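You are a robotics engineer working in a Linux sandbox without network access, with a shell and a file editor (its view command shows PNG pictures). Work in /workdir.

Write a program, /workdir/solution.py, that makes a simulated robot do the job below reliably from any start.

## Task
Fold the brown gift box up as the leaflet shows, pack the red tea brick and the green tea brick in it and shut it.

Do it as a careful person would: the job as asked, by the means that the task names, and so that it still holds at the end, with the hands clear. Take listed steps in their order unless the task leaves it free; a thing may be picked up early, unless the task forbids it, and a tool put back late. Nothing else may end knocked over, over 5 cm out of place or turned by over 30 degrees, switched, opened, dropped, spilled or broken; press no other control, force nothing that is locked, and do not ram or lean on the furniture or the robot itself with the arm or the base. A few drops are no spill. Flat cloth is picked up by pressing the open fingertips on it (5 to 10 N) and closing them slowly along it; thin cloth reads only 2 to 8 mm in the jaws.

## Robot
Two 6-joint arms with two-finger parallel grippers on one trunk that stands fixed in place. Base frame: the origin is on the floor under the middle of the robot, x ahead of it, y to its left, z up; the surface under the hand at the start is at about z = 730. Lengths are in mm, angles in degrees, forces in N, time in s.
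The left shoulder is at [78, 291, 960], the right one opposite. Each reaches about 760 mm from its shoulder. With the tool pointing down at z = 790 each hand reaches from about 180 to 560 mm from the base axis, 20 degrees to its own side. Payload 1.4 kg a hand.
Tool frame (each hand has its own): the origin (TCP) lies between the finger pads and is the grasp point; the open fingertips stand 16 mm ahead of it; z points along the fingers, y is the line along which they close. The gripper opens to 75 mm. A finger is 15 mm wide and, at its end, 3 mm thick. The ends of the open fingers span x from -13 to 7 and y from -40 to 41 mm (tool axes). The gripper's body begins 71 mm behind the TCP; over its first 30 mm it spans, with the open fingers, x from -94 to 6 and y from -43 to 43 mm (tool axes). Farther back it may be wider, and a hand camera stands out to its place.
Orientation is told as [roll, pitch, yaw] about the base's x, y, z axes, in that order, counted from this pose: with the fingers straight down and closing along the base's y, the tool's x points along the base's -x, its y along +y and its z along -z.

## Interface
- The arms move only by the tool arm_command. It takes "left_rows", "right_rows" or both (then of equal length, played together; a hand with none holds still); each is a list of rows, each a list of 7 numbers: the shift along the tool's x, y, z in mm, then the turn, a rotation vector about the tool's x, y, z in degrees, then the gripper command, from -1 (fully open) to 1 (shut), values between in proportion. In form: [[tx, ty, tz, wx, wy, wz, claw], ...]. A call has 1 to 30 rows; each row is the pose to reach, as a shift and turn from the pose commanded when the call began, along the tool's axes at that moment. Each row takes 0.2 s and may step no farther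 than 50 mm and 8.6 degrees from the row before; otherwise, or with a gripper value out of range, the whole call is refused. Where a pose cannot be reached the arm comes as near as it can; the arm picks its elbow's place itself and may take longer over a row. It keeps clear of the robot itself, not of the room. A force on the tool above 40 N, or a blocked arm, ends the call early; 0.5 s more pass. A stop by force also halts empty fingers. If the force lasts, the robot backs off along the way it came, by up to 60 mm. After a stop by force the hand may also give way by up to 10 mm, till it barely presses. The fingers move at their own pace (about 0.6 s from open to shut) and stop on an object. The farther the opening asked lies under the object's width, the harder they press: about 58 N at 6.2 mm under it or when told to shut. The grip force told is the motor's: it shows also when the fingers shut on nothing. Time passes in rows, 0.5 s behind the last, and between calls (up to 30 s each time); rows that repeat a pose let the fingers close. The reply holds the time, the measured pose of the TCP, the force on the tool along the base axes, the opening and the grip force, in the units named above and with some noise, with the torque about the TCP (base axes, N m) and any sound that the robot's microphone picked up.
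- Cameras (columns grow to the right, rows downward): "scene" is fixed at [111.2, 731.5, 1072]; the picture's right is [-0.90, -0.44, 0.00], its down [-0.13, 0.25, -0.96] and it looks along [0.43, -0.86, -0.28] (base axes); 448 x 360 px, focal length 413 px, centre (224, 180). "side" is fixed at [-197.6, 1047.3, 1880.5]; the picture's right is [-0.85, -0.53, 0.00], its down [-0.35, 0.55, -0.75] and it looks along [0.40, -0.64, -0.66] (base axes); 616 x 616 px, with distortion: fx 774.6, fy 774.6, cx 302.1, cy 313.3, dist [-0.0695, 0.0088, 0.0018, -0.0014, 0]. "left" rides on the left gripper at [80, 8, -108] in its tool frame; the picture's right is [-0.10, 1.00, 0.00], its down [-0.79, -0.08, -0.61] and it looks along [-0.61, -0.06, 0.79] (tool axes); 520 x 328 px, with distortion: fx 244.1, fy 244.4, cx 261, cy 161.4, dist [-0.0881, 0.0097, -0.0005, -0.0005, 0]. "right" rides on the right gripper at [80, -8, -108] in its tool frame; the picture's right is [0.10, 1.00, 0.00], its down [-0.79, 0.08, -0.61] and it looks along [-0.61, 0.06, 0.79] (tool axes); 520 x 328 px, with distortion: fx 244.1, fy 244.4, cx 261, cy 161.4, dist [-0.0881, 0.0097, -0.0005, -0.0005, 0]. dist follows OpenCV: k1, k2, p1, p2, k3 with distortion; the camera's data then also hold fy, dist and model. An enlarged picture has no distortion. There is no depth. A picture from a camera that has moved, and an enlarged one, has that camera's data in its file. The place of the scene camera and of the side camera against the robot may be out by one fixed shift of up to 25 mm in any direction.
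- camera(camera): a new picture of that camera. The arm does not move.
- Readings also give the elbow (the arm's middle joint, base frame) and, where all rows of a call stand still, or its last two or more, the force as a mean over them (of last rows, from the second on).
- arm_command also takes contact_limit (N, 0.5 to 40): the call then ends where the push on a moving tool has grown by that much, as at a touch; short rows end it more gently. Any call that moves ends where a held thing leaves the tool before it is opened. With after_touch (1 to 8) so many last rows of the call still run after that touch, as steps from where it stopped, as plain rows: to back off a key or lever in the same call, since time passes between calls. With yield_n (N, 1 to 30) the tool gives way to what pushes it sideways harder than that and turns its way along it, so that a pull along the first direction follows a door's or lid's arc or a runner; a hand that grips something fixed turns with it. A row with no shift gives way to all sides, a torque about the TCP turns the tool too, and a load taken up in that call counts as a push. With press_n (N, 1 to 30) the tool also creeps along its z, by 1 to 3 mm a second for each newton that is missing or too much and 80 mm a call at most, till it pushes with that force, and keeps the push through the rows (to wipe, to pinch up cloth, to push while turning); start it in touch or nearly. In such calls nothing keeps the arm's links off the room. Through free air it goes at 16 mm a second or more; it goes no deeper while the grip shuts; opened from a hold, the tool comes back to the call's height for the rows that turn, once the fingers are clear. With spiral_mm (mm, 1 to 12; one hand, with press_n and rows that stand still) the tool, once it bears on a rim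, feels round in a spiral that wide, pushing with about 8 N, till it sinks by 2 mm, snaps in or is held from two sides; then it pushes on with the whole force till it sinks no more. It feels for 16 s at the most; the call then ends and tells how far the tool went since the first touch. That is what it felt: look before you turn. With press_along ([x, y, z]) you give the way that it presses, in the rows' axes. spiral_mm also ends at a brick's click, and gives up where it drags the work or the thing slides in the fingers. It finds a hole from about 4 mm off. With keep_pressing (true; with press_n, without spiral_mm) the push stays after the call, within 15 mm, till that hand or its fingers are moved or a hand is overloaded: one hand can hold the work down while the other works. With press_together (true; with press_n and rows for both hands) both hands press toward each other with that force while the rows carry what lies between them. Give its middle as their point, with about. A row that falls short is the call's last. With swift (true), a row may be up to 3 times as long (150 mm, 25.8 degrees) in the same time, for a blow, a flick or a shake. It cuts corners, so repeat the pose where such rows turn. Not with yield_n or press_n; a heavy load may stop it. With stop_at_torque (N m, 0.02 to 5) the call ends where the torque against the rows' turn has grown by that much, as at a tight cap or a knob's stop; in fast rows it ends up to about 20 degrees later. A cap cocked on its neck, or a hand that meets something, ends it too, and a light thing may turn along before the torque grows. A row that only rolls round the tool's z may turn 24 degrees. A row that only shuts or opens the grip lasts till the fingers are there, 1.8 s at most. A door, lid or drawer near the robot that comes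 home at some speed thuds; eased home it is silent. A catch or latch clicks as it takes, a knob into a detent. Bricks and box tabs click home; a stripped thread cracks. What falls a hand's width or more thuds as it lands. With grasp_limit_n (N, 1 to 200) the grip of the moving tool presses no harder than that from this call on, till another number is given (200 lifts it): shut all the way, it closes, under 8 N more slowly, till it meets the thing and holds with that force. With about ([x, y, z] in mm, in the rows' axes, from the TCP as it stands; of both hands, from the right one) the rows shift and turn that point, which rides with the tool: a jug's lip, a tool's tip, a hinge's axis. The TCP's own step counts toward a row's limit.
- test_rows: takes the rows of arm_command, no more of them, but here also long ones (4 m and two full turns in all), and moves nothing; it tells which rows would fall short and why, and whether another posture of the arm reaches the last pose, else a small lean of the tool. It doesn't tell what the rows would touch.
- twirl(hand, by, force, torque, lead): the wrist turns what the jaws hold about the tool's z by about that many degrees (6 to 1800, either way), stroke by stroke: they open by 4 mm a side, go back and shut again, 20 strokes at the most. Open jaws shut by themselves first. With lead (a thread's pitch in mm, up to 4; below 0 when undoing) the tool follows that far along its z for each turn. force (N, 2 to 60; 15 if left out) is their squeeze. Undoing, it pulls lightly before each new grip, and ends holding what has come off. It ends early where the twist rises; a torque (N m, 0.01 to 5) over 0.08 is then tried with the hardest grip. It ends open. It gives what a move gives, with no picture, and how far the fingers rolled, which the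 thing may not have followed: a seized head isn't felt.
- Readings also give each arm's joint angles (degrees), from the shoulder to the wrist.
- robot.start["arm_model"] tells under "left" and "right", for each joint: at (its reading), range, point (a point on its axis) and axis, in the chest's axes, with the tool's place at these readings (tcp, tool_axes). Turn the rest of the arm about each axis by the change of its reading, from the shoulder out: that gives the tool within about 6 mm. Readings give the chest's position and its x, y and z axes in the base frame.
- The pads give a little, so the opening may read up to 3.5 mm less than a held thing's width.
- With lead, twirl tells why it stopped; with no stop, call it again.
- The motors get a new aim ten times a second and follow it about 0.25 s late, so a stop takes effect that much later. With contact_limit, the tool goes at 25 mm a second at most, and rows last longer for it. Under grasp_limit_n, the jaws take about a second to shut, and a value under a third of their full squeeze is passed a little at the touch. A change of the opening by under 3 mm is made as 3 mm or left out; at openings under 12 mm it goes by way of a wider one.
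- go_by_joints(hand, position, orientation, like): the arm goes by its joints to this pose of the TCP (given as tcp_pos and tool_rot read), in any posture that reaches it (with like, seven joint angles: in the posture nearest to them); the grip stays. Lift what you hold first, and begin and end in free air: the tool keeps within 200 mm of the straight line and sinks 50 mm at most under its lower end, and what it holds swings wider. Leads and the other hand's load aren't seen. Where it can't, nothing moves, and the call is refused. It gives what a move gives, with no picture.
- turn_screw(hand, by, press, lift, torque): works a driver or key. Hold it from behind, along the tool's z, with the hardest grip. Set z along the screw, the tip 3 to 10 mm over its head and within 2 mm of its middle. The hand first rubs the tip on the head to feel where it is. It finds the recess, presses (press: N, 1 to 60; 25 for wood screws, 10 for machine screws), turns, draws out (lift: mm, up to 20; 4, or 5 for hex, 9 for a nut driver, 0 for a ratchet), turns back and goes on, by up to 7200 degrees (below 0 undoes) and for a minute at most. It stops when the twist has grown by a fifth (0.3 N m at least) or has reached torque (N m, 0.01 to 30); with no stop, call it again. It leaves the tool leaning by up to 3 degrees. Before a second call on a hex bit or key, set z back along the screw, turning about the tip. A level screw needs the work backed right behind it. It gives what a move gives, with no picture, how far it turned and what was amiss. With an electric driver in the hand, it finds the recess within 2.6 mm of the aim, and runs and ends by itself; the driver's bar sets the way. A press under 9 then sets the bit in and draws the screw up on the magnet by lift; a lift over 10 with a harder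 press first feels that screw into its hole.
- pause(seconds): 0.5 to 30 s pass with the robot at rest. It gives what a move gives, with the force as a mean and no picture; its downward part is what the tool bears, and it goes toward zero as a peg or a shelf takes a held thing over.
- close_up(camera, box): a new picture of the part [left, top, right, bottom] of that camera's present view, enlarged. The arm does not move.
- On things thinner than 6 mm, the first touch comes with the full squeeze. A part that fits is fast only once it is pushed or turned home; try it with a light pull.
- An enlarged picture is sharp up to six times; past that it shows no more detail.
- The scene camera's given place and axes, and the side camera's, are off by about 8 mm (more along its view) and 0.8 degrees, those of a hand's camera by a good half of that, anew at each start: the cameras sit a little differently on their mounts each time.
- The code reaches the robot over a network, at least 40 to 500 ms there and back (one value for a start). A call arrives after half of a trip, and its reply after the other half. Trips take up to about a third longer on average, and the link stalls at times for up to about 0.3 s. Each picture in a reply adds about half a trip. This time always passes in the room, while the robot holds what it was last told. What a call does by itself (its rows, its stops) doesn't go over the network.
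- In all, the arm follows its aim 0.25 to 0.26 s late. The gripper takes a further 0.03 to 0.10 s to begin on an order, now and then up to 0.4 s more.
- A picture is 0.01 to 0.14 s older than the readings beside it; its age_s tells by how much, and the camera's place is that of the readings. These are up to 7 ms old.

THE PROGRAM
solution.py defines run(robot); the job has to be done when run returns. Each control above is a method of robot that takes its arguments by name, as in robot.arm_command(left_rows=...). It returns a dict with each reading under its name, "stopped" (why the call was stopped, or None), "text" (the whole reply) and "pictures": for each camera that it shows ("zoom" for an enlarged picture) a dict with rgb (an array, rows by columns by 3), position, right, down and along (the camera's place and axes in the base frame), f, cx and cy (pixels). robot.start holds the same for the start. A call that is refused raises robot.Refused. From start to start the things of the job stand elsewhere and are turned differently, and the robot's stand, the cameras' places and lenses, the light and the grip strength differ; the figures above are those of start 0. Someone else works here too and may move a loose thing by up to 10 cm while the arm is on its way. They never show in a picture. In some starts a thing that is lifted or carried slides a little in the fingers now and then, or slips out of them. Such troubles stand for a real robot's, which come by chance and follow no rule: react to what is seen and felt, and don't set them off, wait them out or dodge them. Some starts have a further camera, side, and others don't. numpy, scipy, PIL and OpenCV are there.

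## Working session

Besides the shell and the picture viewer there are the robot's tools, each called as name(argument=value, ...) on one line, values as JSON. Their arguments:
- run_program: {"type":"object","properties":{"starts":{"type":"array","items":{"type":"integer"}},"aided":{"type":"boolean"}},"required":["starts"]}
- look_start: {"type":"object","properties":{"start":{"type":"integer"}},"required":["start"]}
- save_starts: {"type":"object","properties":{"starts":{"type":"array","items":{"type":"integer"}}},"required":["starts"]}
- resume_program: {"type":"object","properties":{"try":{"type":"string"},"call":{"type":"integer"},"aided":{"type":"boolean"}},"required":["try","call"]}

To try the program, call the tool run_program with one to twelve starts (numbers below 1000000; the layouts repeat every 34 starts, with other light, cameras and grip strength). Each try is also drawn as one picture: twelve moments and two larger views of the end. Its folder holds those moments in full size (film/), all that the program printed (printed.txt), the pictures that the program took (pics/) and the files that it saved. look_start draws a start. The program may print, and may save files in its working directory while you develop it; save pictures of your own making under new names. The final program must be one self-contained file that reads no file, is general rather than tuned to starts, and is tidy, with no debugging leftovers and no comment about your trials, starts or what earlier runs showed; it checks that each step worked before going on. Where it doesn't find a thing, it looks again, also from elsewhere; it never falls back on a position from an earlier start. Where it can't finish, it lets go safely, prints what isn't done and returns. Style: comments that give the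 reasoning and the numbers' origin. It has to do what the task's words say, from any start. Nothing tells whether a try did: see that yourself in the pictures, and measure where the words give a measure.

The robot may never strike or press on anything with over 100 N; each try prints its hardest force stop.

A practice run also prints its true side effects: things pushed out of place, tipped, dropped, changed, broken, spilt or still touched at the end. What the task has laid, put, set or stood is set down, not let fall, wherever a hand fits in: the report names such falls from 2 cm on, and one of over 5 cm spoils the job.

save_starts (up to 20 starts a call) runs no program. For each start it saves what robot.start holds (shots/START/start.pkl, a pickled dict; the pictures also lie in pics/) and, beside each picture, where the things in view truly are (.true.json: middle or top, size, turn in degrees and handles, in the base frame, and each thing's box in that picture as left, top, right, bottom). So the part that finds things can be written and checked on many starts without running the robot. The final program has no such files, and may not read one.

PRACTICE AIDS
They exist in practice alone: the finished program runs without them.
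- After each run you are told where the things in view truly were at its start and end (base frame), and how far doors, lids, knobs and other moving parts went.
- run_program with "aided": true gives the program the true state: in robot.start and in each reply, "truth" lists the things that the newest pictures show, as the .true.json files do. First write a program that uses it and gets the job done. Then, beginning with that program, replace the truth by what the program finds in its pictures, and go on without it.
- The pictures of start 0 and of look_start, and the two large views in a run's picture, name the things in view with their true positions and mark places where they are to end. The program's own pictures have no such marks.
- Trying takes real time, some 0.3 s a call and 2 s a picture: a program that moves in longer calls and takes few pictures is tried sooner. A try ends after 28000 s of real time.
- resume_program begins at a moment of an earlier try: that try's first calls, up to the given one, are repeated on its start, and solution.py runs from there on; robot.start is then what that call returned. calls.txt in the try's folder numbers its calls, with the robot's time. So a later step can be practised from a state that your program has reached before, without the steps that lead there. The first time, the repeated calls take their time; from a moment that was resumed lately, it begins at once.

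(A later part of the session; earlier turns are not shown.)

```bash
cd /workdir; d=$(ls -d runs/* | tail -1); cat $d/printed.txt | cut -c1-1500; ls $d/pics/*.png
```

```text
['Refused', '__class__', '__delattr__', '__dict__', '__dir__', '__doc__', '__eq__', '__firstlineno__', '__format__', '__ge__', '__getattr__', '__getattribute__', '__getstate__', '__gt__', '__hash__', '__init__', '__init_subclass__', '__le__', '__lt__', '__module__', '__ne__', '__new__', '__reduce__', '__reduce_ex__', '__repr__', '__setattr__', '__sizeof__', '__static_attributes__', '__str__', '__subclasshook__', '__weakref__', '_answer', '_n', 'start']
{'stopped': None, 'text': 'every row is in reach', 'every row is in reach': '', 'truth': [{'name': 'brown gift box', 'centre': [387.0, 59.0, 731.0], 'size': [163.0, 133.0, 3.0], 'yaw': -91.0, 'tilt': 0, 'foot_top_z': [730.0, 733.0]}, {'name': 'red tea brick', 'centre': [427.0, 240.0, 741.0], 'size': [48.0, 85.0, 22.0], 'yaw': -72.0, 'tilt': 0, 'foot_top_z': [730.0, 752.0]}, {'name': 'brown gift box inside', 'top': [389.0, 59.0, 733.0], 'size': [136.0, 96.0], 'yaw': -91.0}, {'name': 'green tea brick', 'centre': [433.0, -203.0, 741.0], 'size': [48.0, 85.0, 22.0], 'yaw': 52.0, 'tilt': 0, 'foot_top_z': [730.0, 752.0]}, {'name': 'brown gift box right front ear', 'centre': [298.0, -41.0, 731.0], 'handles': [[280.0, -36.0, 731.0]], 'moves': 'turns', 'axis': [0.02, 1.0, 0.0], 'pivot': [322.0, -42.0, 731.0], 'now': -0.0, 'shut_open': [90.0, 0.0]}, {'name': 'brown gift box right side', 'centre': [385.0, -43.0, 731.0], 'moves': 'turns', 'axis': [-1.0, 0.02, 0.0], 'pivot': [385.0, -23.0, 731.0], 'now': 0.0, 'shut_open': [90.0, 0.0]}, {'name': 'brown gift box front wall', 'centre': [301.0, 60.0, 731.0], 'moves': 'turns', 'axis': [0.02, 1.0, 0.0], 'pivot': [320.0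, 60.0, 731.0], 'now': -0.0, 'shut_open': [90.0, 0.0]}, {'name': 'brown gift box wall top', 'centre': [278.0, 61.0, 731.0], 'moves': 'turns', 'axis': [0.02, 1.0, 0.0], 'pivot': [281.0, 61.0, 731.0], 'now': -0.0, 'shut_open': [90.0, 0.0]}, {'name': 'brown gift box right back ear', 'centre': [471.0, -44.0, 731.0], 'handles': [[487.0,
6.097884178161621
{'stopped': None, 'text': "time: 5.1\nleft_tcp_pos: [376.2, 199.3, 831.5]\nleft_tool_rot: [-0.1, 0.5, 0.3]\nleft_ft_force: [-0.8, 0.2, 0.4]\nleft_torque: [0.01, 0.04, 0.0]\nleft_gripper_width: 75.0\nleft_grasp_force: 0.0\nleft_joint angles: [15.5, 30.2, 0.0, 101.2, 49.1, 89.8, 15.8]\nleft_elbow: [206.9, 259.0, 1188.0]\nright_tcp_pos: [377.0, -101.1, 831.6]\nright_tool_rot: [0.5, -0.1, 88.6]\nright_ft_force: [-0.4, -1.0, 0.3]\nright_torque: [-0.03, 0.01, -0.07]\nright_gripper_width: 75.0\nright_grasp_force: 0.1\nright_joint angles: [37.2, 35.2, 0.0, 92.9, 52.3, 89.6, -51.3]\nright_elbow: [197.1, -196.0, 1176.1]\nleft joints allow a turn about the tool's z of: [140.0, -100.0]\nright joints allow a turn about the tool's z of: [180.0, -60.0]\nchest position: [0.1, -0.2, 960.1]\nchest axes: [[1.0, 0.0, 0.0], [0.0, 1.0, 0.0], [0.0, 0.0, 1.0]]", 'time': 5.1, 'left_tcp_pos': [376.2, 199.3, 831.5], 'left_tool_rot': [-0.1, 0.5, 0.3], 'left_ft_force': [-0.8, 0.2, 0.4], 'left_torque': [0.01, 0.04, 0.0], 'left_gripper_width': 75.0, 'left_grasp_force': 0.0, 'left_joint angles': [15.5, 30.2, 0.0, 101.2, 49.1, 89.8, 15.8], 'left_elbow': [206.9, 259.0, 1188.0], 'right_tcp_pos': [377.0, -101.1, 831.6], 'right_tool_rot': [0.5, -0.1, 88.6], 'right_ft_force': [-0.4, -1.0, 0.3], 'right_torque': [-0.03, 0.01, -0.07], 'right_gripper_width': 75.0, 'right_grasp_force': 0.1, 'right_joint angles': [37.2, 35.2, 0.0, 92.9, 52.3, 89.6, -51.3], 'right_elbow':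 [197.1, -196.0, 1176.1], "left joints allow a tu
7.659679651260376 taken ['stopped', 'text', 'taken', 'truth', 'pictures']
9.198991775512695 taken ['stopped', 'text', 'taken', 'truth', 'pictures']
10.347283840179443 taken ['stopped', 'text', 'taken', 'truth', 'pictures']
12.198932647705078 taken ['stopped', 'text', 'taken', 'truth', 'pictures']
17.174492120742798 time: 10.4
left_tcp_pos: [378.0, 198.5, 830.6]
left_tool_rot: [-0.1, 0.3, 0.2]
left_ft_force: [-0.7, 0.1, 0.1]
left_mean force: [-1.47, 0.25, 0.21]
left_torque: [0.02, 0.0, -0.02]
left_gripper_width: 75.0
left_grasp_force: 0.1
left_joint angles: [15.5, 30.4, 0.0, 101.1, 48.8, 89.8, 15.7]
left_elbow: [208.0, 258.8, 1188.1]
right_tcp_pos: [378.2, -100.9, 831.0]
right_tool_rot: [0.4, -0.2, 89.4]
right_ft_force: [-0.4, 0.3, 0.1]
right_mean force: [-0.22, -0.01, 0.53]
right_torque: [0.0, 0.01, -0.02]
right_gripper_width: 75.0
right_grasp_force: 0.1
right_joint angles: [37.2, 35.2, 0.0, 92.9, 52.1, 89.6, -52.2]
right_elbow: [197.1, -196.0, 1176.1]
chest position: [0.1, -0.2, 960.1]
chest axes: [[1.0, 0.0, 0.0], [0.0, 1.0, 0.0], [0.0, 0.0, 1.0]]
19.230189561843872 time: 12.0
left_tcp_pos: [379.0, 199.0, 830.6]
left_tool_rot: [-0.2, 0.1, 0.3]
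left_ft_force: [0.1, 0.6, 0.3]
left_mean force: [-0.32, 0.42, 0.29]
left_torque: [0.0, 0.05, 0.02]
left_gripper_width: 0.0
left_grasp_force: 44.6
left_joint angles: [15.4, 30.3, 0.0, 101.1, 48.6, 89.8, 15.7]
left_elbow: [208.0, 258.8, 1188.1]
right_tcp_pos: [377.1, -100.0, 830.0]
right_tool_rot: [0.3, -0.1, 89.6]
right_ft_force: [-0.8, 0.6, 0.4]
right_mean force: [0.24, 0.0, 0.14]
right_torque: [0.03, 0.04, -0.03]
right_gripper_width: 0.0
right_grasp_force: 39.8
right_joint angles: [37.4, 35.2, 0.0, 93.3, 51.7, 89.7, -52.2]
right_elbow: [197.0, -195.0, 1175.9]
left joints allow a turn about the tool's z of: [140.0, -100.0]
right joints allow a turn about the tool's z of: [180.0, -60.0]
chest position: [0.1, -0.2, 960.1]
chest axes: [[1.0, 0.0, 0.0], [0.0, 1.0, 0.0], [0.0, 0.0, 1.0]]
23.801671266555786 14.2 [376.9, 199.4, 829.3] [-0.1, 0.4, 0.3] [0.8, -0.8, 0.3]
24.965978384017944 15.4 [374.9, 199.2, 828.5] [-0.1, 0.5, 0.2] [2.0, -1.0, -0.2]
26.469365119934082 16.4 [372.6, 199.5, 828.6] [-0.1, 0.6, 0.2] [2.7, -0.4, 0.2]
28.045028686523438 17.5 [371.0, 200.0, 828.4] [-0.1, 0.6, 0.1] [2.0, -0.3, -0.8]
29.888630390167236 18.6 [368.3, 200.3, 828.5] [-0.1, 0.7, 0.1] [2.1, -0.5, 0.4]
31.016064882278442 19.7 [366.9, 200.7, 828.4] [-0.1, 0.6, 0.1] [1.1, 0.3, 0.2]
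32.333374977111816 20.8 [368.5, 200.9, 829.1] [-0.1, 0.4, 0.2] [-0.1, 0.1, -0.6]
33.64774036407471 21.9 [372.1, 200.3, 830.6] [-0.3, -0.1, 0.2] [-2.2, 0.4, 0.2]
35.02672791481018 23.0 [375.0, 200.0, 830.7] [-0.3, -0.3, 0.3] [-2.5, -0.3, 0.5]
36.719698905944824 24.0 [376.7, 199.5, 830.9] [-0.3, -0.2, 0.3] [-1.5, 0.4, 0.1]
38.11624097824097 25.2 [378.8, 200.0, 831.1] [-0.3, -0.3, 0.4] [-1.2, 0.6, 0.3]
39.451741218566895 26.3 [380.4, 199.5, 830.8] [-0.3, -0.4, 0.3] [-1.4, 0.6, 1.0]
runs/004_start0/pics/000_left.png
runs/004_start0/pics/000_right.png
runs/004_start0/pics/000_scene.png
runs/004_start0/pics/000_side.png
runs/004_start0/pics/004_left.png
runs/004_start0/pics/005_right.png
runs/004_start0/pics/006_scene.png
runs/004_start0/pics/007_side.png
runs/004_start0/pics/008_zoom.png
runs/004_start0/pics/009_zoom.png
runs/004_start0/pics/013_zoom.png
runs/004_start0/pics/014_zoom.png
```

```bash
cd /workdir; cat > dev/mont.py <<'E'
import sys
from PIL import Image, ImageDraw
def mont(files,out,cols=3,W=600):
    ims=[Image.open(f).convert('RGB') for f in files]
    ims=[i.resize((W,int(W*i.size[1]/i.size[0])),Image.LANCZOS) for i in ims]
    rows=[ims[i:i+cols] for i in range(0,len(ims),cols)]
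    H=sum(max(i.size[1] for i in r) for r in rows)
    M=Image.new('RGB',(W*min(cols,len(ims)),H)); y=0;k=0
    for r in rows:
        for j,i in enumerate(r):
            M.paste(i,(j*W,y)); ImageDraw.Draw(M).text((j*W+3,y+3),files[k].split('/')[-1],fill=(255,255,0)); k+=1
        y+=max(i.size[1] for i in r)
    M.save(out)
if __name__=='__main__':
    mont(sys.argv[3:],'/tmp/m.png',int(sys.argv[1]),int(sys.argv[2]))
E
cd runs/004_start0/pics; python3 /workdir/dev/mont.py 2 760 004_left.png 005_right.png 006_scene.png 014_zoom.png 007_side.png 009_zoom.png; grep -o "\[.*brown gift box'.*" ../printed.txt | tail -1 | tail -c 700
```

```text
, 1176.1], "left joints allow a turn about the tool's z of": [140.0, -100.0], "right joints allow a turn about the tool's z of": [180.0, -60.0], 'chest position': [0.1, -0.2, 960.1], 'chest axes': [[1.0, 0.0, 0.0], [0.0, 1.0, 0.0], [0.0, 0.0, 1.0]]} [] ['brown gift box', 'red tea brick', 'brown gift box inside', 'green tea brick', 'brown gift box left side', 'brown gift box right side', 'brown gift box left front ear', 'brown gift box right front ear', 'brown gift box left back ear', 'brown gift box right back ear', 'brown gift box front wall', 'brown gift box wall top', 'brown gift box back wall', 'brown gift box inner wall', 'brown gift box right lid wing', 'brown gift box left lid wing']
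```

View /tmp/m.png

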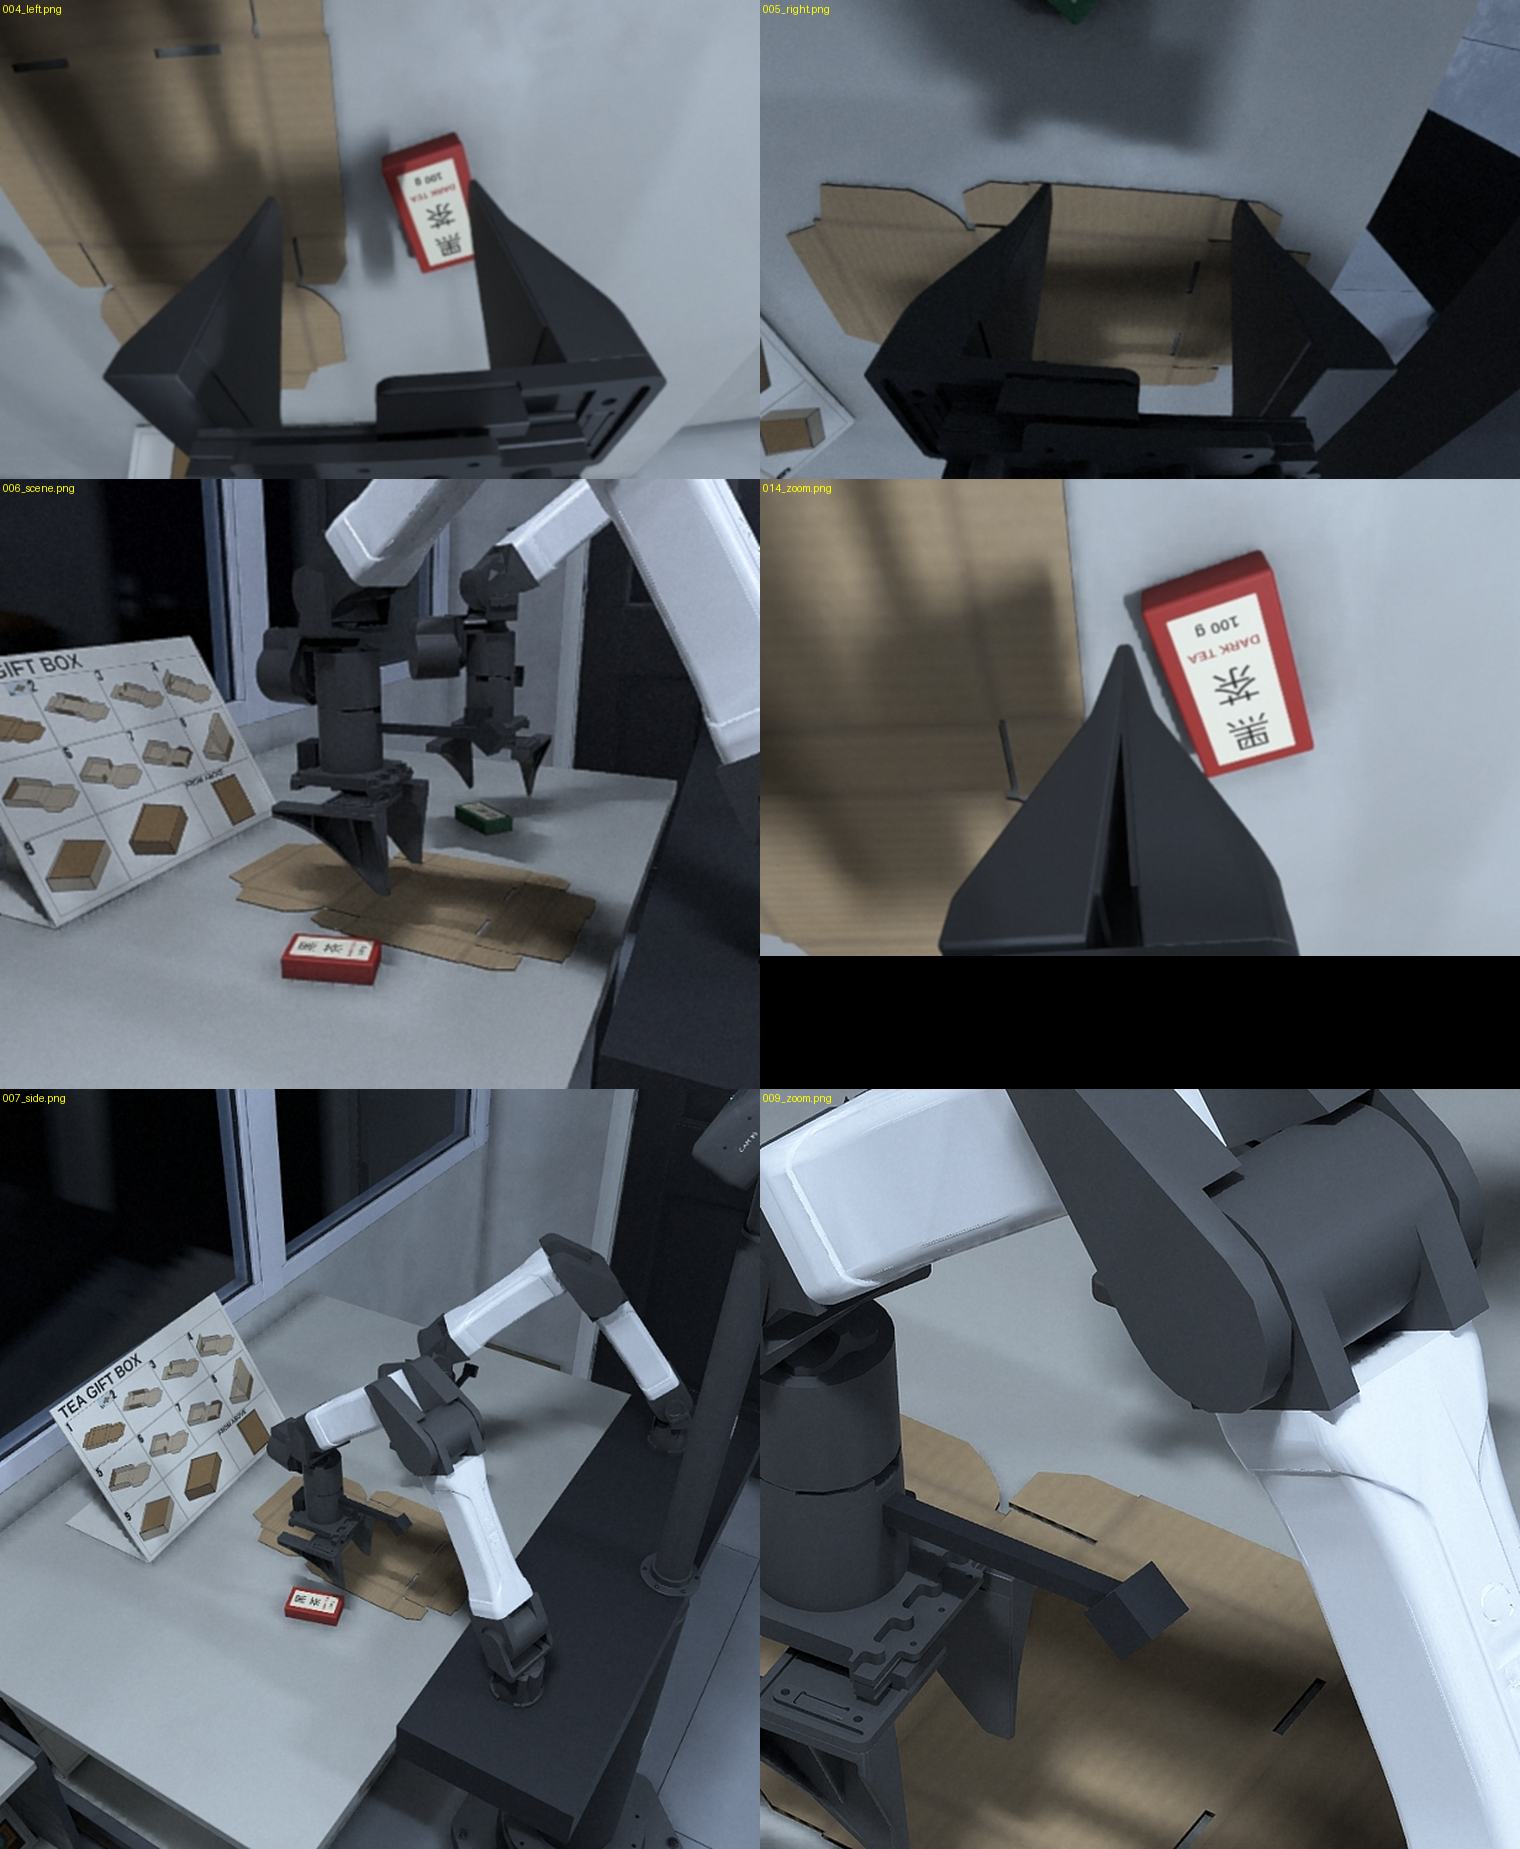

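```bash
cd /workdir; cat > dev/lib0.py <<'E'
import numpy as np, cv2, time, pickle
from scipy.spatial.transform import Rotation as Rot
np.set_printoptions(precision=1,suppress=True,linewidth=200)
R0=np.diag([-1.,1,-1])
LOG=open('log.txt','a')
def log(*a):
    print(*a,file=LOG); LOG.flush()
def rpy(r,p,y): return Rot.from_euler('xyz',[r,p,y],degrees=True).as_matrix()@R0
def rot(axis,deg):
    a=np.array(axis,float); return Rot.from_rotvec(a/np.linalg.norm(a)*np.radians(deg)).as_matrix()
V=lambda *a: np.array(a,float)
HANDS=('left','right')
class Bot:
    def __init__(s,robot):
        s.robot=robot; s.r=robot.start; s.truth={}
        s.note(s.r)
        s.cmd={h:s.pose(h) for h in HANDS}
        s.grip={h:(1 if s.r[h+'_gripper_width']<2 else 1-s.r[h+'_gripper_width']/37.5) for h in HANDS}
    def note(s,r):
        if 'left_tcp_pos' in r: s.r=r
        for t in r.get('truth',[]): s.truth[t['name'].replace('brown gift box','box').replace('box ','')]=t
        return r
    def pose(s,h): return np.array(s.r[h+'_tcp_pos']), rpy(*s.r[h+'_tool_rot'])
    def force(s,h): return np.array(s.r.get(h+'_mean force',s.r[h+'_ft_force']))
    def line(s,a,b,step=25,turn=6,n=None):
        (p0,Ra),(p1,Rb)=a[:2],b[:2]
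        w=Rot.from_matrix(Ra.T@Rb).as_rotvec()
        n=n or max(1,int(np.ceil(max(np.linalg.norm(p1-p0)/step,np.degrees(np.linalg.norm(w))/turn))))
        return [(p0+(p1-p0)*k/n,Ra@Rot.from_rotvec(w*k/n).as_matrix()) for k in range(1,n+1)]
    def play(s,paths,**kw):
        n=max(len(p) for p in paths.values())
        paths={h:p+[p[-1]]*(n-len(p)) for h,p in paths.items()}
        for i in range(0,n,30):
            rows={}
            for h,path in paths.items():
                p0,Ra=s.cmd[h]
                rows[h+'_rows']=[[*map(float,Ra.T@(q[0]-p0)),*map(float,Rot.from_matrix(Ra.T@q[1]).as_rotvec(degrees=True)),float(q[2] if len(q)>2 else s.grip[h])] for q in path[i:i+30]]
            r=s.note(s.robot.arm_command(**rows,**kw))
            for h,path in paths.items():
                q=path[i:i+30][-1]; s.cmd[h]=q[:2]
                if len(q)>2: s.grip[h]=q[2]
            extra=[l for l in r['text'].split('\n') if not l.startswith(('time','left_','right_','chest','left joints','right joints'))]
            if extra: log('  #',extra)
            if r['stopped']:
                for h in paths: s.cmd[h]=s.pose(h)
                return r
        return r
    def go(s,step=25,turn=6,hold=0,**kw):
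        paths={}
        for h in HANDS:
            if h in kw:
                way=kw.pop(h)
                if isinstance(way,tuple): way=[way]
                a=s.cmd[h]; path=[]
                for b in way:
                    b=(np.array(b[0],float),*b[1:])
                    seg=s.line(a,b,step,turn)
                    path+=[q+tuple(b[2:]) for q in seg]; a=b
                paths[h]=path+[path[-1]]*hold
        return s.play(paths,**kw)
    def angles(s,fresh=False):
        if fresh: s.note(s.robot.camera(camera='side'))
        ab=lambda k:''.join(w[0] for w in k.split()).upper() if k!='lid' else 'LID'
        b=s.truth['box']
        return f"box{b['centre']} y{b['yaw']} t{b['tilt']} "+' '.join(f"{ab(k)}={t['now']:.0f}" for k,t in s.truth.items() if 'now' in t and abs(t['now'])>0.5)
    def st(s,tag,h=None):
        log(f"{tag} t={s.r['time']}",*[f"{k[0]}:{s.pose(k)[0]} e{s.pose(k)[0]-s.cmd[k][0]} F{s.force(k)}" for k in ([h] if h else HANDS)],s.angles())
    def cam(s,c): return s.note(s.robot.camera(camera=c))['pictures'][c]
    def zoom(s,c,box): return s.note(s.robot.close_up(camera=c,box=[int(b) for b in box]))['pictures']['zoom']
    def zoom_at(s,c,P,size):
        k=s.robot.start['pictures'].get(c) if c in s.robot.start.get('pictures',{}) else None
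        k=k or s.cam(c)
        d=np.array(P)-k['position']; z=d@k['along']; u=k['cx']+k['f']*(d@k['right'])/z; v=k['cy']+k['f']*(d@k['down'])/z
        H,W=k['rgb'].shape[:2]; w=size/2*k['f']/z; h=w*H/W
        u=np.clip(u,w,W-w); v=np.clip(v,h,H-h)
        return s.zoom(c,[u-w,v-h,u+w,v+h])
E
cat > dev/e1.py <<'E'
def run(robot):
    b=Bot(robot)
    b.go(left=([250,420,950],rpy(0,0,0)),right=([250,-350,950],rpy(0,0,0)))
    for P in ([470,59,731],[320,59,731],[580,59,731]):
        b.zoom_at('side',P,300)
    b.zoom_at('side',[440,59,731],480)
    cam=V(111.2,731.5,1072)
    P=V(330,250,900)
    d=P-cam; d/=np.linalg.norm(d)
    # side profile: tool y along the view
    z=V(0,0,-1); z-=d*(z@d); z/=np.linalg.norm(z)
    y=-d; x=np.cross(y,z); R=np.c_[x,y,z]
    out=[]
    for g in (1,):
        b.go(left=(P,R,g),hold=5); b.st('side','left')
        out.append((b.pose('left'),b.zoom_at('scene',P-z*70-x*20,330))); out.append((b.pose('left'),b.zoom_at('scene',P-z*10,110)))
    x=-d; y=np.cross(z,x); R=np.c_[x,y,z]
    for g in (1,-1):
        b.go(left=(P,R,g),hold=5); b.st('front','left')
        out.append((b.pose('left'),b.zoom_at('scene',P-z*70,330))); out.append((b.pose('left'),b.zoom_at('scene',P-z*10,110)))
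    pickle.dump(out,open('prof.pkl','wb'))
E
cat dev/lib0.py dev/e1.py > solution.py
```

```text
(no output)
```

run_program(starts=[0], aided=true)

```text
start 0: the program ran to its end; ended at 20 s after 14 calls; force stops 0; side effects: none; picture: runs/005_start0/film.png
truly, at the start (base frame, mm): brown gift box middle [387.0, 59.0, 731.0], turned -91.0 degrees; red tea brick middle [427.0, 240.0, 741.0], turned -72.0 degrees; brown gift box inside top [389.0, 59.0, 733.0], turned -91.0 degrees; green tea brick middle [433.0, -203.0, 741.0], turned 52.0 degrees; brown gift box right front ear middle [298.0, -41.0, 731.0], turned to -0.0 degrees (shut 90.0, open 0.0); brown gift box right side middle [385.0, -43.0, 731.0], turned to 0.0 degrees (shut 90.0, open 0.0); brown gift box front wall middle [301.0, 60.0, 731.0], turned to -0.0 degrees (shut 90.0, open 0.0); brown gift box wall top middle [278.0, 61.0, 731.0], turned to -0.0 degrees (shut 90.0, open 0.0); brown gift box right back ear middle [471.0, -44.0, 731.0], turned to 0.0 degrees (shut 90.0, open 0.0); brown gift box inner wall middle [255.0, 61.0, 731.0], turned to 0.0 degrees (shut 90.0, open 0.0); brown gift box left front ear middle [301.0, 161.0, 731.0], turned to -0.0 degrees (shut 90.0, open 0.0); brown gift box back wall middle [473.0, 57.0, 731.0], turned to -0.0 degrees (shut 90.0, open 0.0); brown gift box left side middle [389.0, 160.0, 731.0], turned to 0.0 degrees (shut 90.0, open 0.0); brown gift box right lid wing middle [555.0, -36.0, 731.0], turned to 0.0 degrees (shut 90.0, open 0.0); brown gift box lid middle [554.0, 55.0, 731.0], turned to 0.0 degrees (shut 90.0, open 0.0); brown gift box left back ear middle [474.0, 158.0, 731.0], turned to 0.0 degrees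 (shut 90.0, open 0.0)
truly, at the end (base frame, mm): brown gift box middle [387.0, 59.0, 731.0], turned -91.0 degrees; red tea brick middle [427.0, 240.0, 741.0], turned -72.0 degrees; brown gift box inside top [389.0, 59.0, 733.0], turned -91.0 degrees; green tea brick middle [433.0, -203.0, 741.0], turned 52.0 degrees; brown gift box left front ear middle [301.0, 161.0, 731.0], turned to -0.0 degrees (shut 90.0, open 0.0); brown gift box left side middle [389.0, 160.0, 731.0], turned to 0.0 degrees (shut 90.0, open 0.0); brown gift box left back ear middle [474.0, 158.0, 731.0], turned to 0.0 degrees (shut 90.0, open 0.0); brown gift box front wall middle [301.0, 60.0, 731.0], turned to -0.0 degrees (shut 90.0, open 0.0); brown gift box wall top middle [278.0, 61.0, 731.0], turned to -0.0 degrees (shut 90.0, open 0.0); brown gift box inner wall middle [255.0, 61.0, 731.0], turned to 0.0 degrees (shut 90.0, open 0.0); brown gift box back wall middle [473.0, 57.0, 731.0], turned to -0.0 degrees (shut 90.0, open 0.0); brown gift box left lid wing middle [558.0, 147.0, 731.0], turned to 0.0 degrees (shut 90.0, open 0.0); brown gift box right front ear middle [298.0, -41.0, 731.0], turned to -0.0 degrees (shut 90.0, open 0.0); brown gift box lid middle [554.0, 55.0, 731.0], turned to 0.0 degrees (shut 90.0, open 0.0); brown gift box right side middle [385.0, -43.0, 731.0], turned to 0.0 degrees (shut 90.0, open 0.0); brown gift box right back ear middle [471.0, -44.0, 731.0], turned to 0.0 degrees (shut 90.0, open 0.0)
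truly, parts that move: brown gift box right front ear turns from 90 (shut) to 0 (open) degrees: -0 at the start, -0 to -0 on the way, -0 at the end; brown gift box right side turns from 90 (shut) to 0 (open) degrees: 0 at the start, 0 to 0 on the way, 0 at the end; brown gift box front wall turns from 90 (shut) to 0 (open) degrees: -0 at the start, -0 to -0 on the way, -0 at the end; brown gift box wall top turns from 90 (shut) to 0 (open) degrees: -0 at the start, -0 to -0 on the way, -0 at the end; brown gift box right back ear turns from 90 (shut) to 0 (open) degrees: 0 at the start, 0 to 0 on the way, 0 at the end; brown gift box inner wall turns from 90 (shut) to 0 (open) degrees: 0 at the start, 0 to 0 on the way, 0 at the end; brown gift box left front ear turns from 90 (shut) to 0 (open) degrees: -0 at the start, -0 to -0 on the way, -0 at the end; brown gift box back wall turns from 90 (shut) to 0 (open) degrees: -0 at the start, -0 to -0 on the way, -0 at the end
```

```bash
cd /workdir; d=$(ls -d runs/* | tail -1); cat $d/log.txt; ls $d $d/pics/*zoom.png; python3 dev/mont.py 2 896 $(ls $d/pics/*zoom.png | tail -6)
```

```text
side t=8.8 l:[330.1 249.7 900. ] e[ 0.1 -0.3  0. ] F[-1.5  0.3 -0.3] box[387.0, 59.0, 731.0] y-91.0 t0 
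front t=15.1 l:[329.5 251.4 899.9] e[-0.5  1.4 -0.1] F[ 1.1 -0.4 -0.4] box[387.0, 59.0, 731.0] y-91.0 t0 
front t=18.6 l:[329.2 251.4 899.9] e[-0.8  1.4 -0.1] F[ 1.  -0.4 -0.4] box[387.0, 59.0, 731.0] y-91.0 t0 
runs/005_start0/pics/002_zoom.png
runs/005_start0/pics/003_zoom.png
runs/005_start0/pics/004_zoom.png
runs/005_start0/pics/005_zoom.png
runs/005_start0/pics/008_zoom.png
runs/005_start0/pics/009_zoom.png
runs/005_start0/pics/012_zoom.png
runs/005_start0/pics/013_zoom.png
runs/005_start0/pics/015_zoom.png
runs/005_start0/pics/016_zoom.png

runs/005_start0:
calls.txt
film
film.png
log.txt
pics
printed.txt
prof.pkl
solution.py
```

View /tmp/m.png

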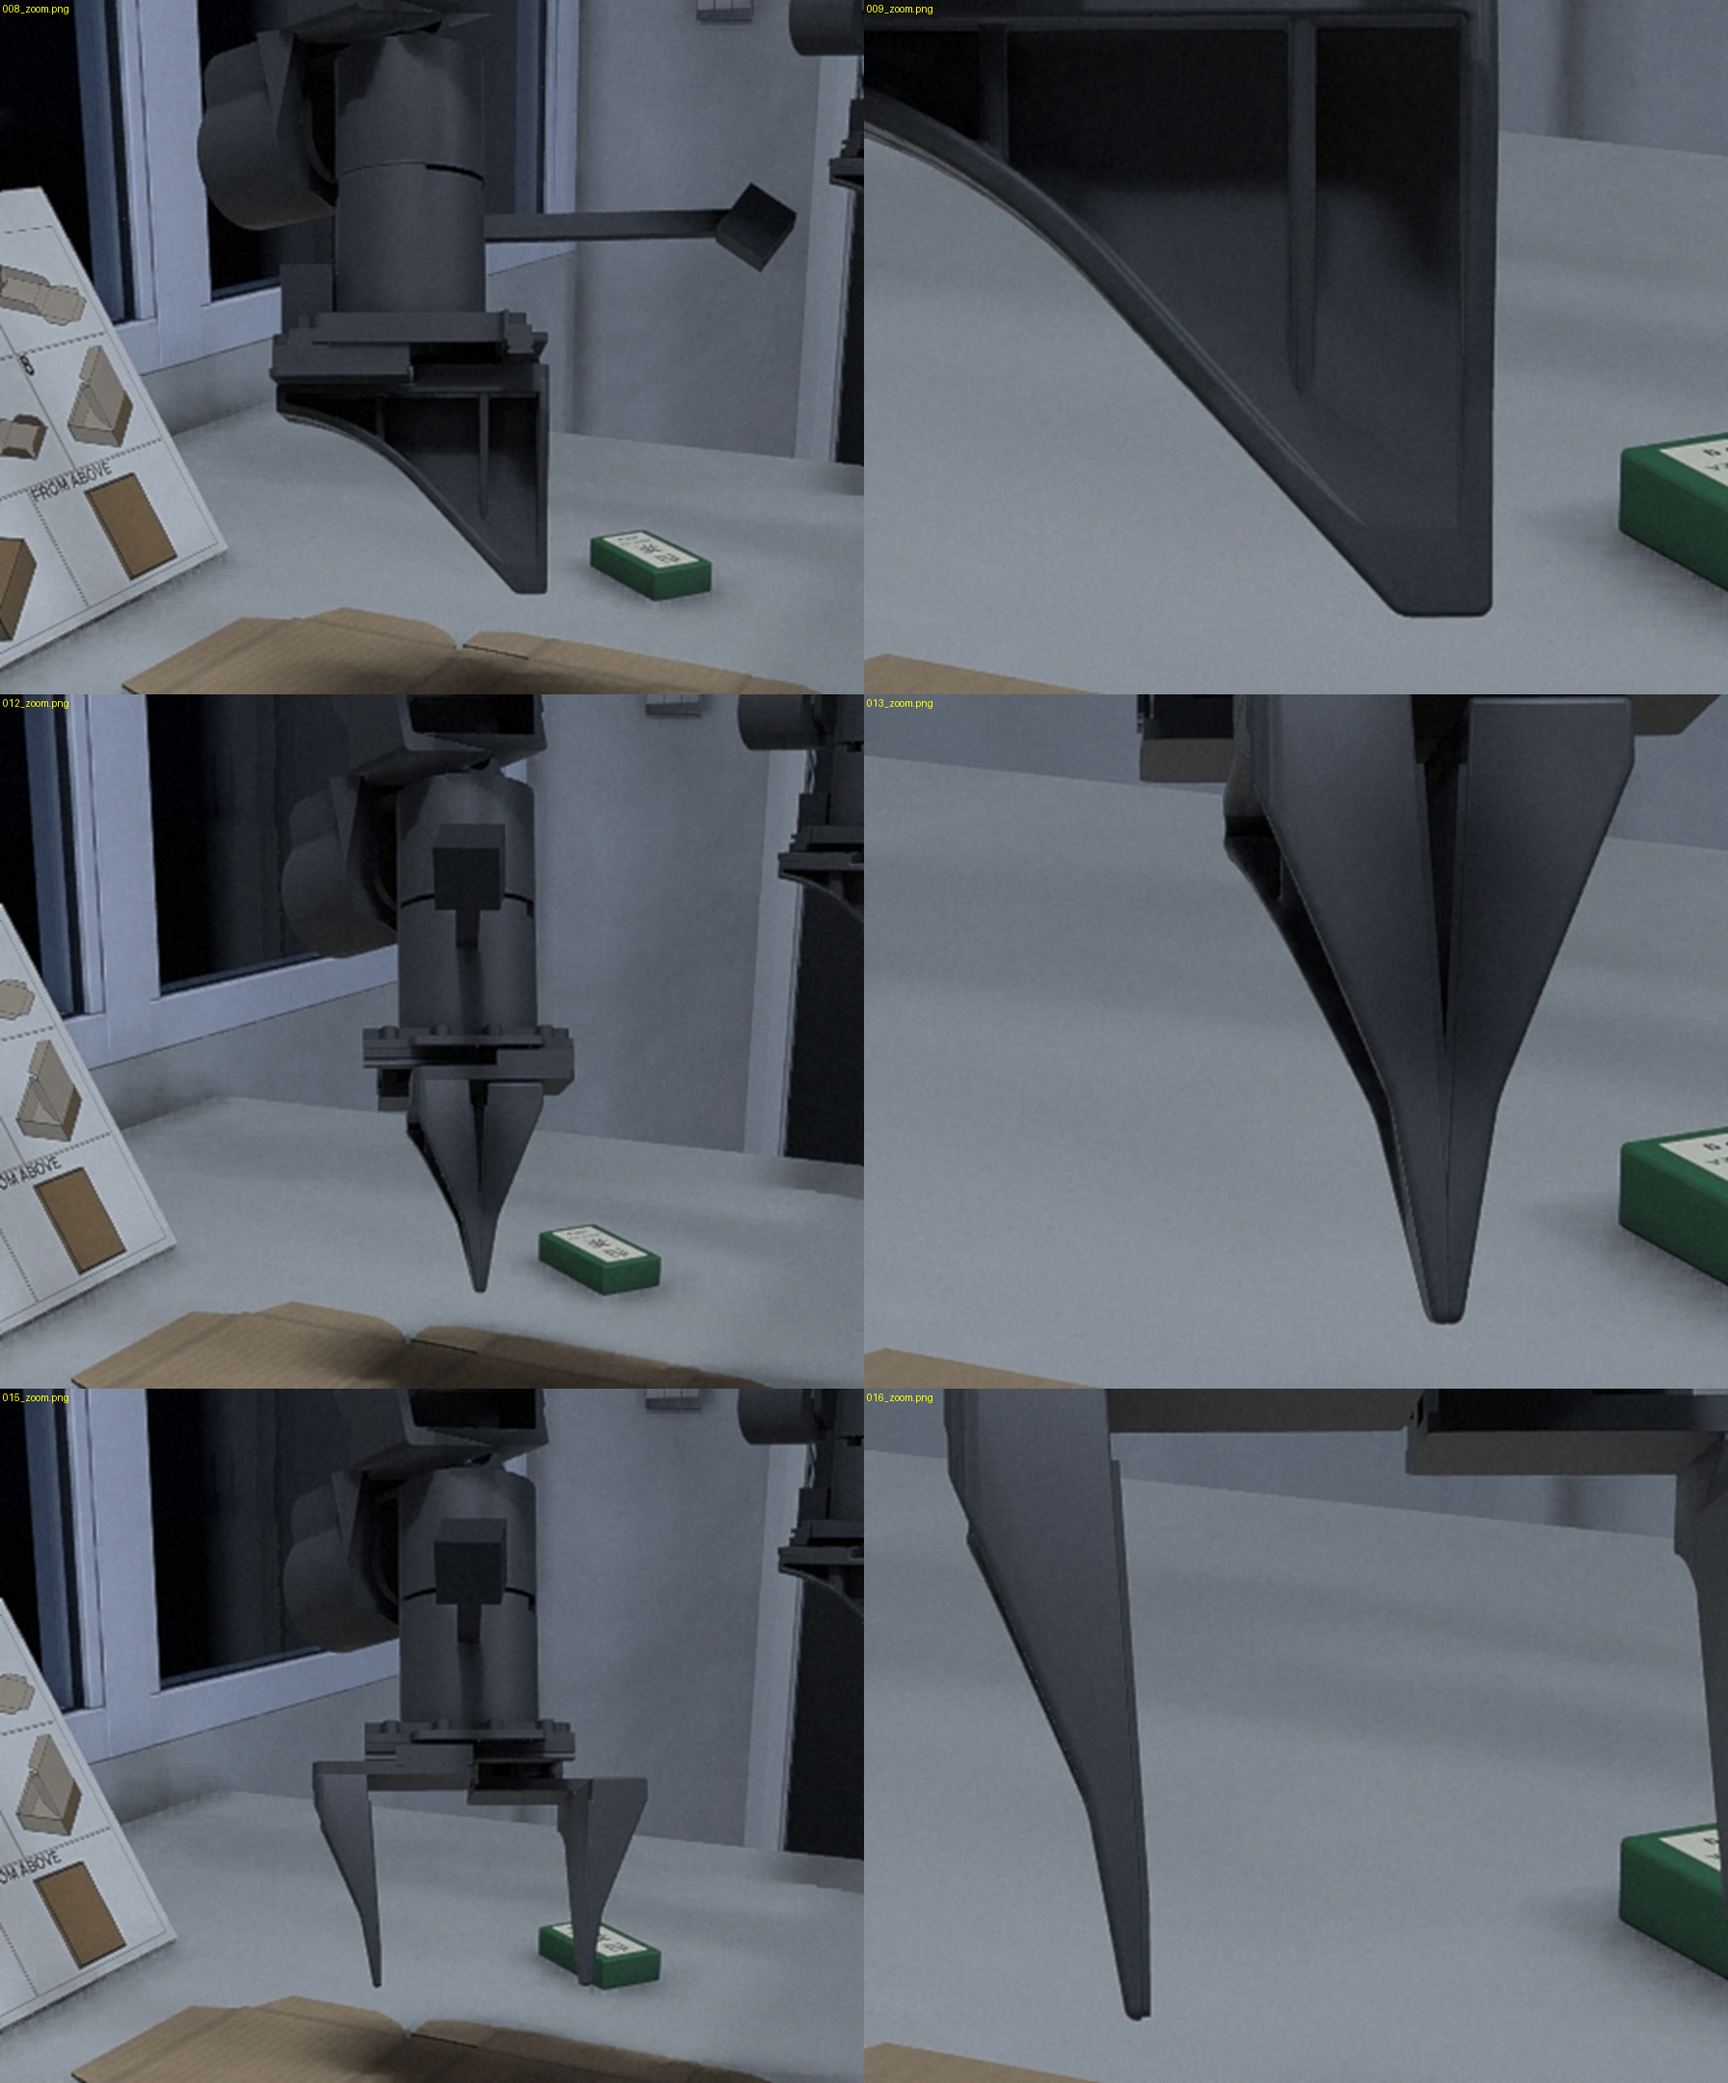

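```bash
cd /workdir
cat > /tmp/r.py <<'E'
import json, cv2, numpy as np
d='runs/005_start0/pics/'
k=json.load(open(d+'005_zoom.json')); im=cv2.imread(d+'005_zoom.png')
cv2.imwrite('/tmp/m.png',cv2.resize(im,None,fx=2.5,fy=2.5,interpolation=cv2.INTER_CUBIC))
S=4
def rect(n):
    k=json.load(open(d+n+'.json')); im=cv2.imread(d+n+'.png')
    X,Y=np.meshgrid(np.arange(-180,290,1/S),np.arange(150,-150,-1/S))
    a=np.radians(-1.2)
    P=np.stack([387+X*np.cos(a)-Y*np.sin(a),59+X*np.sin(a)+Y*np.cos(a),733+0*X],-1)-k['position']
    z=P@k['along']; u=k['cx']+k['f']*(P@k['right'])/z; v=k['cy']+k['f']*(P@k['down'])/z
    return cv2.remap(im,u.astype('f4'),v.astype('f4'),cv2.INTER_CUBIC)
o=rect('002_zoom')
for n in ('003_zoom','004_zoom','005_zoom'):
    r=rect(n); m=cv2.erode((o.sum(2)>0).astype('u1'),np.ones((9,9)))==0; o[m]=r[m]
o=np.clip(o*1.6,0,255).astype('u1')
for x in range(-180,290,20): cv2.putText(o,str(x),((x+180)*S,15),0,0.5,(0,255,255)); cv2.line(o,((x+180)*S,0),((x+180)*S,25),(0,255,255))
for y in range(-140,150,20): cv2.putText(o,str(y),(0,(150-y)*S),0,0.5,(0,255,255)); cv2.line(o,(0,(150-y)*S),(25,(150-y)*S),(0,255,255))
cv2.imwrite('/tmp/m.png',o)
E
python3 /tmp/r.py
```

```text
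(no output)
```

View /tmp/m.png

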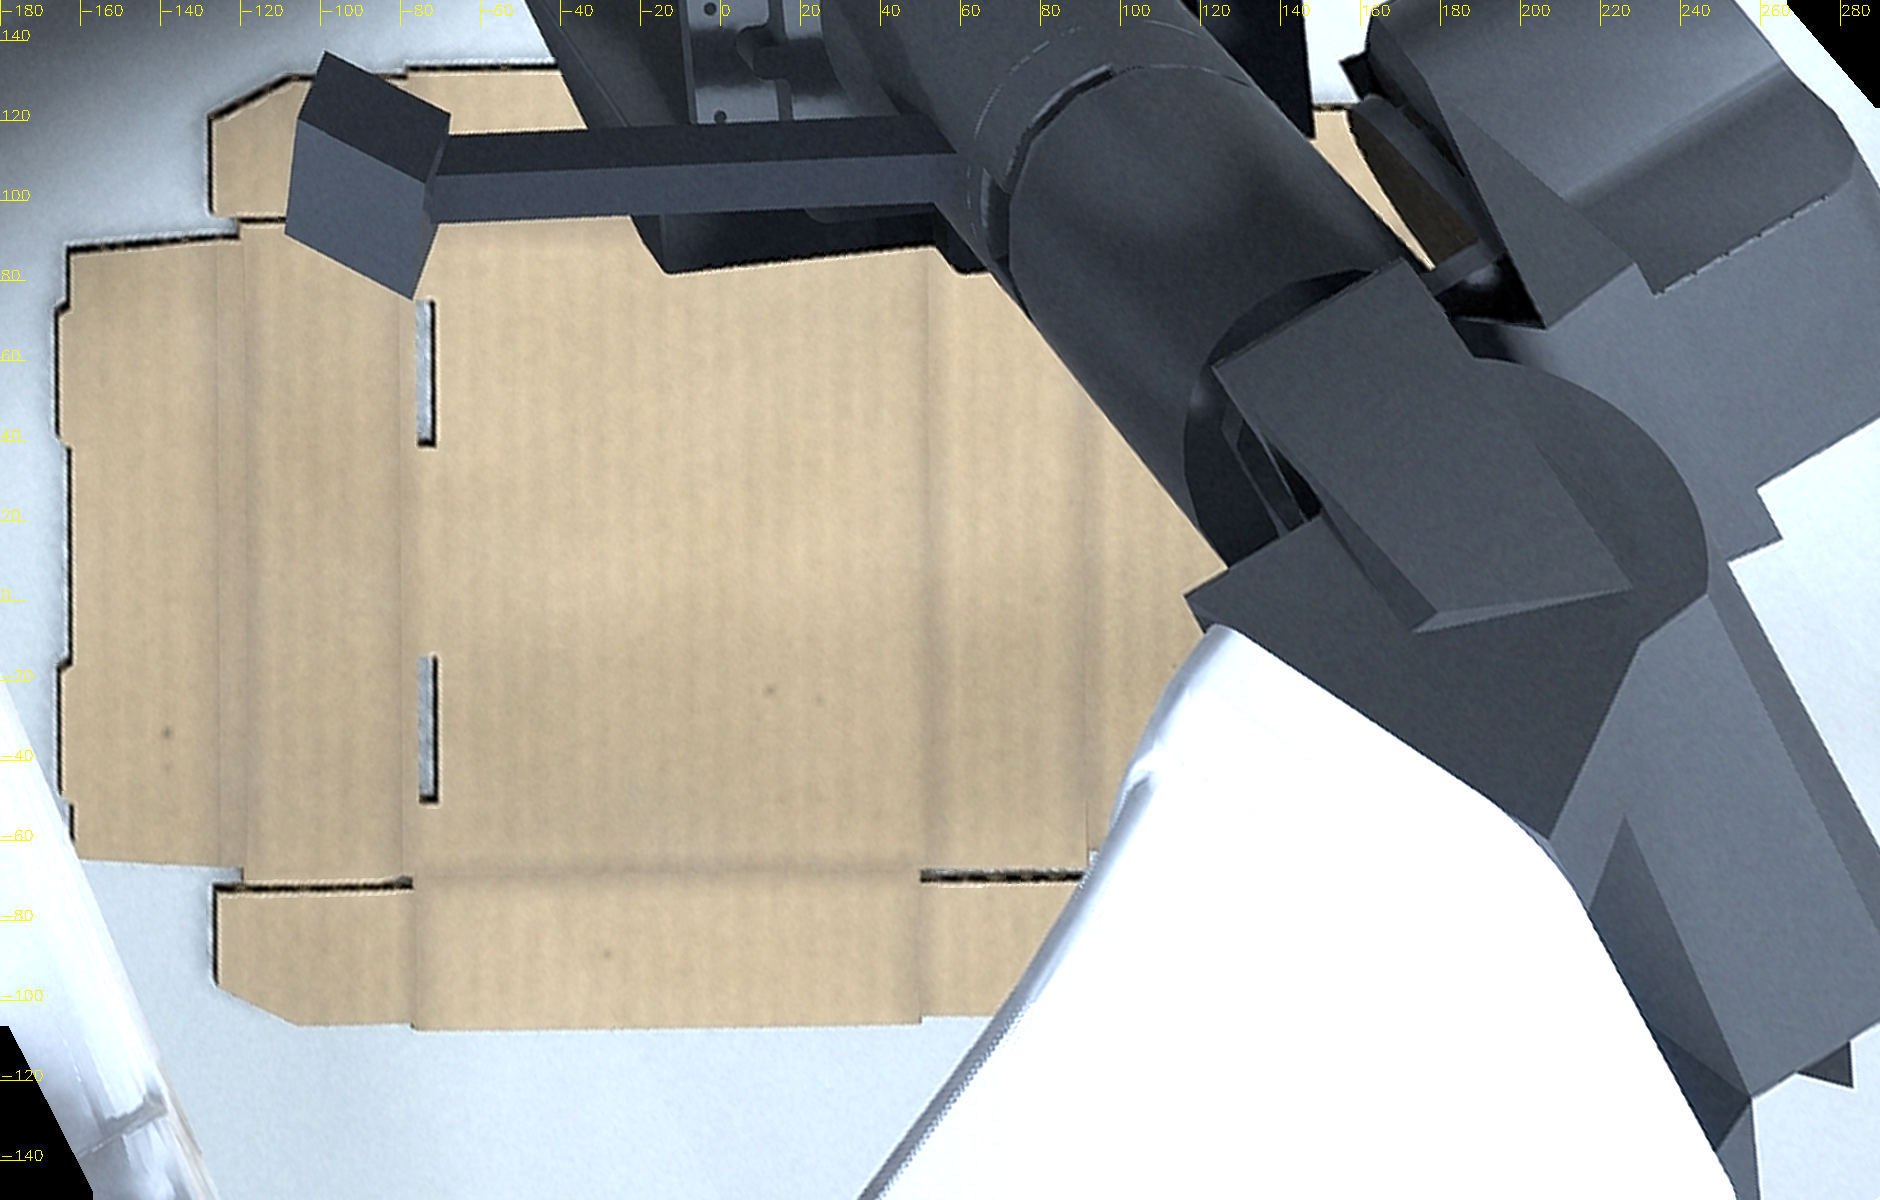

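```bash
cd /workdir; cat > /tmp/r.py <<'E'
import json, cv2, numpy as np
S=4
def rect(n):
    k=json.load(open(n+'.json')); im=cv2.imread(n+'.png')
    X,Y=np.meshgrid(np.arange(-170,280,1/S),np.arange(130,-130,-1/S))
    a=np.radians(-0.6)
    x=X*0.992-13.2; y=Y*0.992+12.6
    P=np.stack([387+x*np.cos(a)-y*np.sin(a),59+x*np.sin(a)+y*np.cos(a),733+0*X],-1)-k['position']
    z=P@k['along']; u=k['cx']+k['f']*(P@k['right'])/z; v=k['cy']+k['f']*(P@k['down'])/z
    return cv2.remap(im,u.astype('f4'),v.astype('f4'),cv2.INTER_CUBIC)
o=rect('runs/003_start0/pics/003_zoom')
o=np.clip(o*1.6,0,255).astype('u1')
for x in range(-160,280,20):
    cv2.putText(o,str(x),((x+170)*S,15),0,0.5,(0,0,255))
    for y in range(-120,130,20): cv2.drawMarker(o,((x+170)*S,(130-y)*S),(255,0,0),0,5)
for y in range(-120,130,20): cv2.putText(o,str(y),(0,(130-y)*S),0,0.5,(0,0,255))
cv2.imwrite('/tmp/m.png',o)
E
python3 /tmp/r.py
```

```text
(no output)
```

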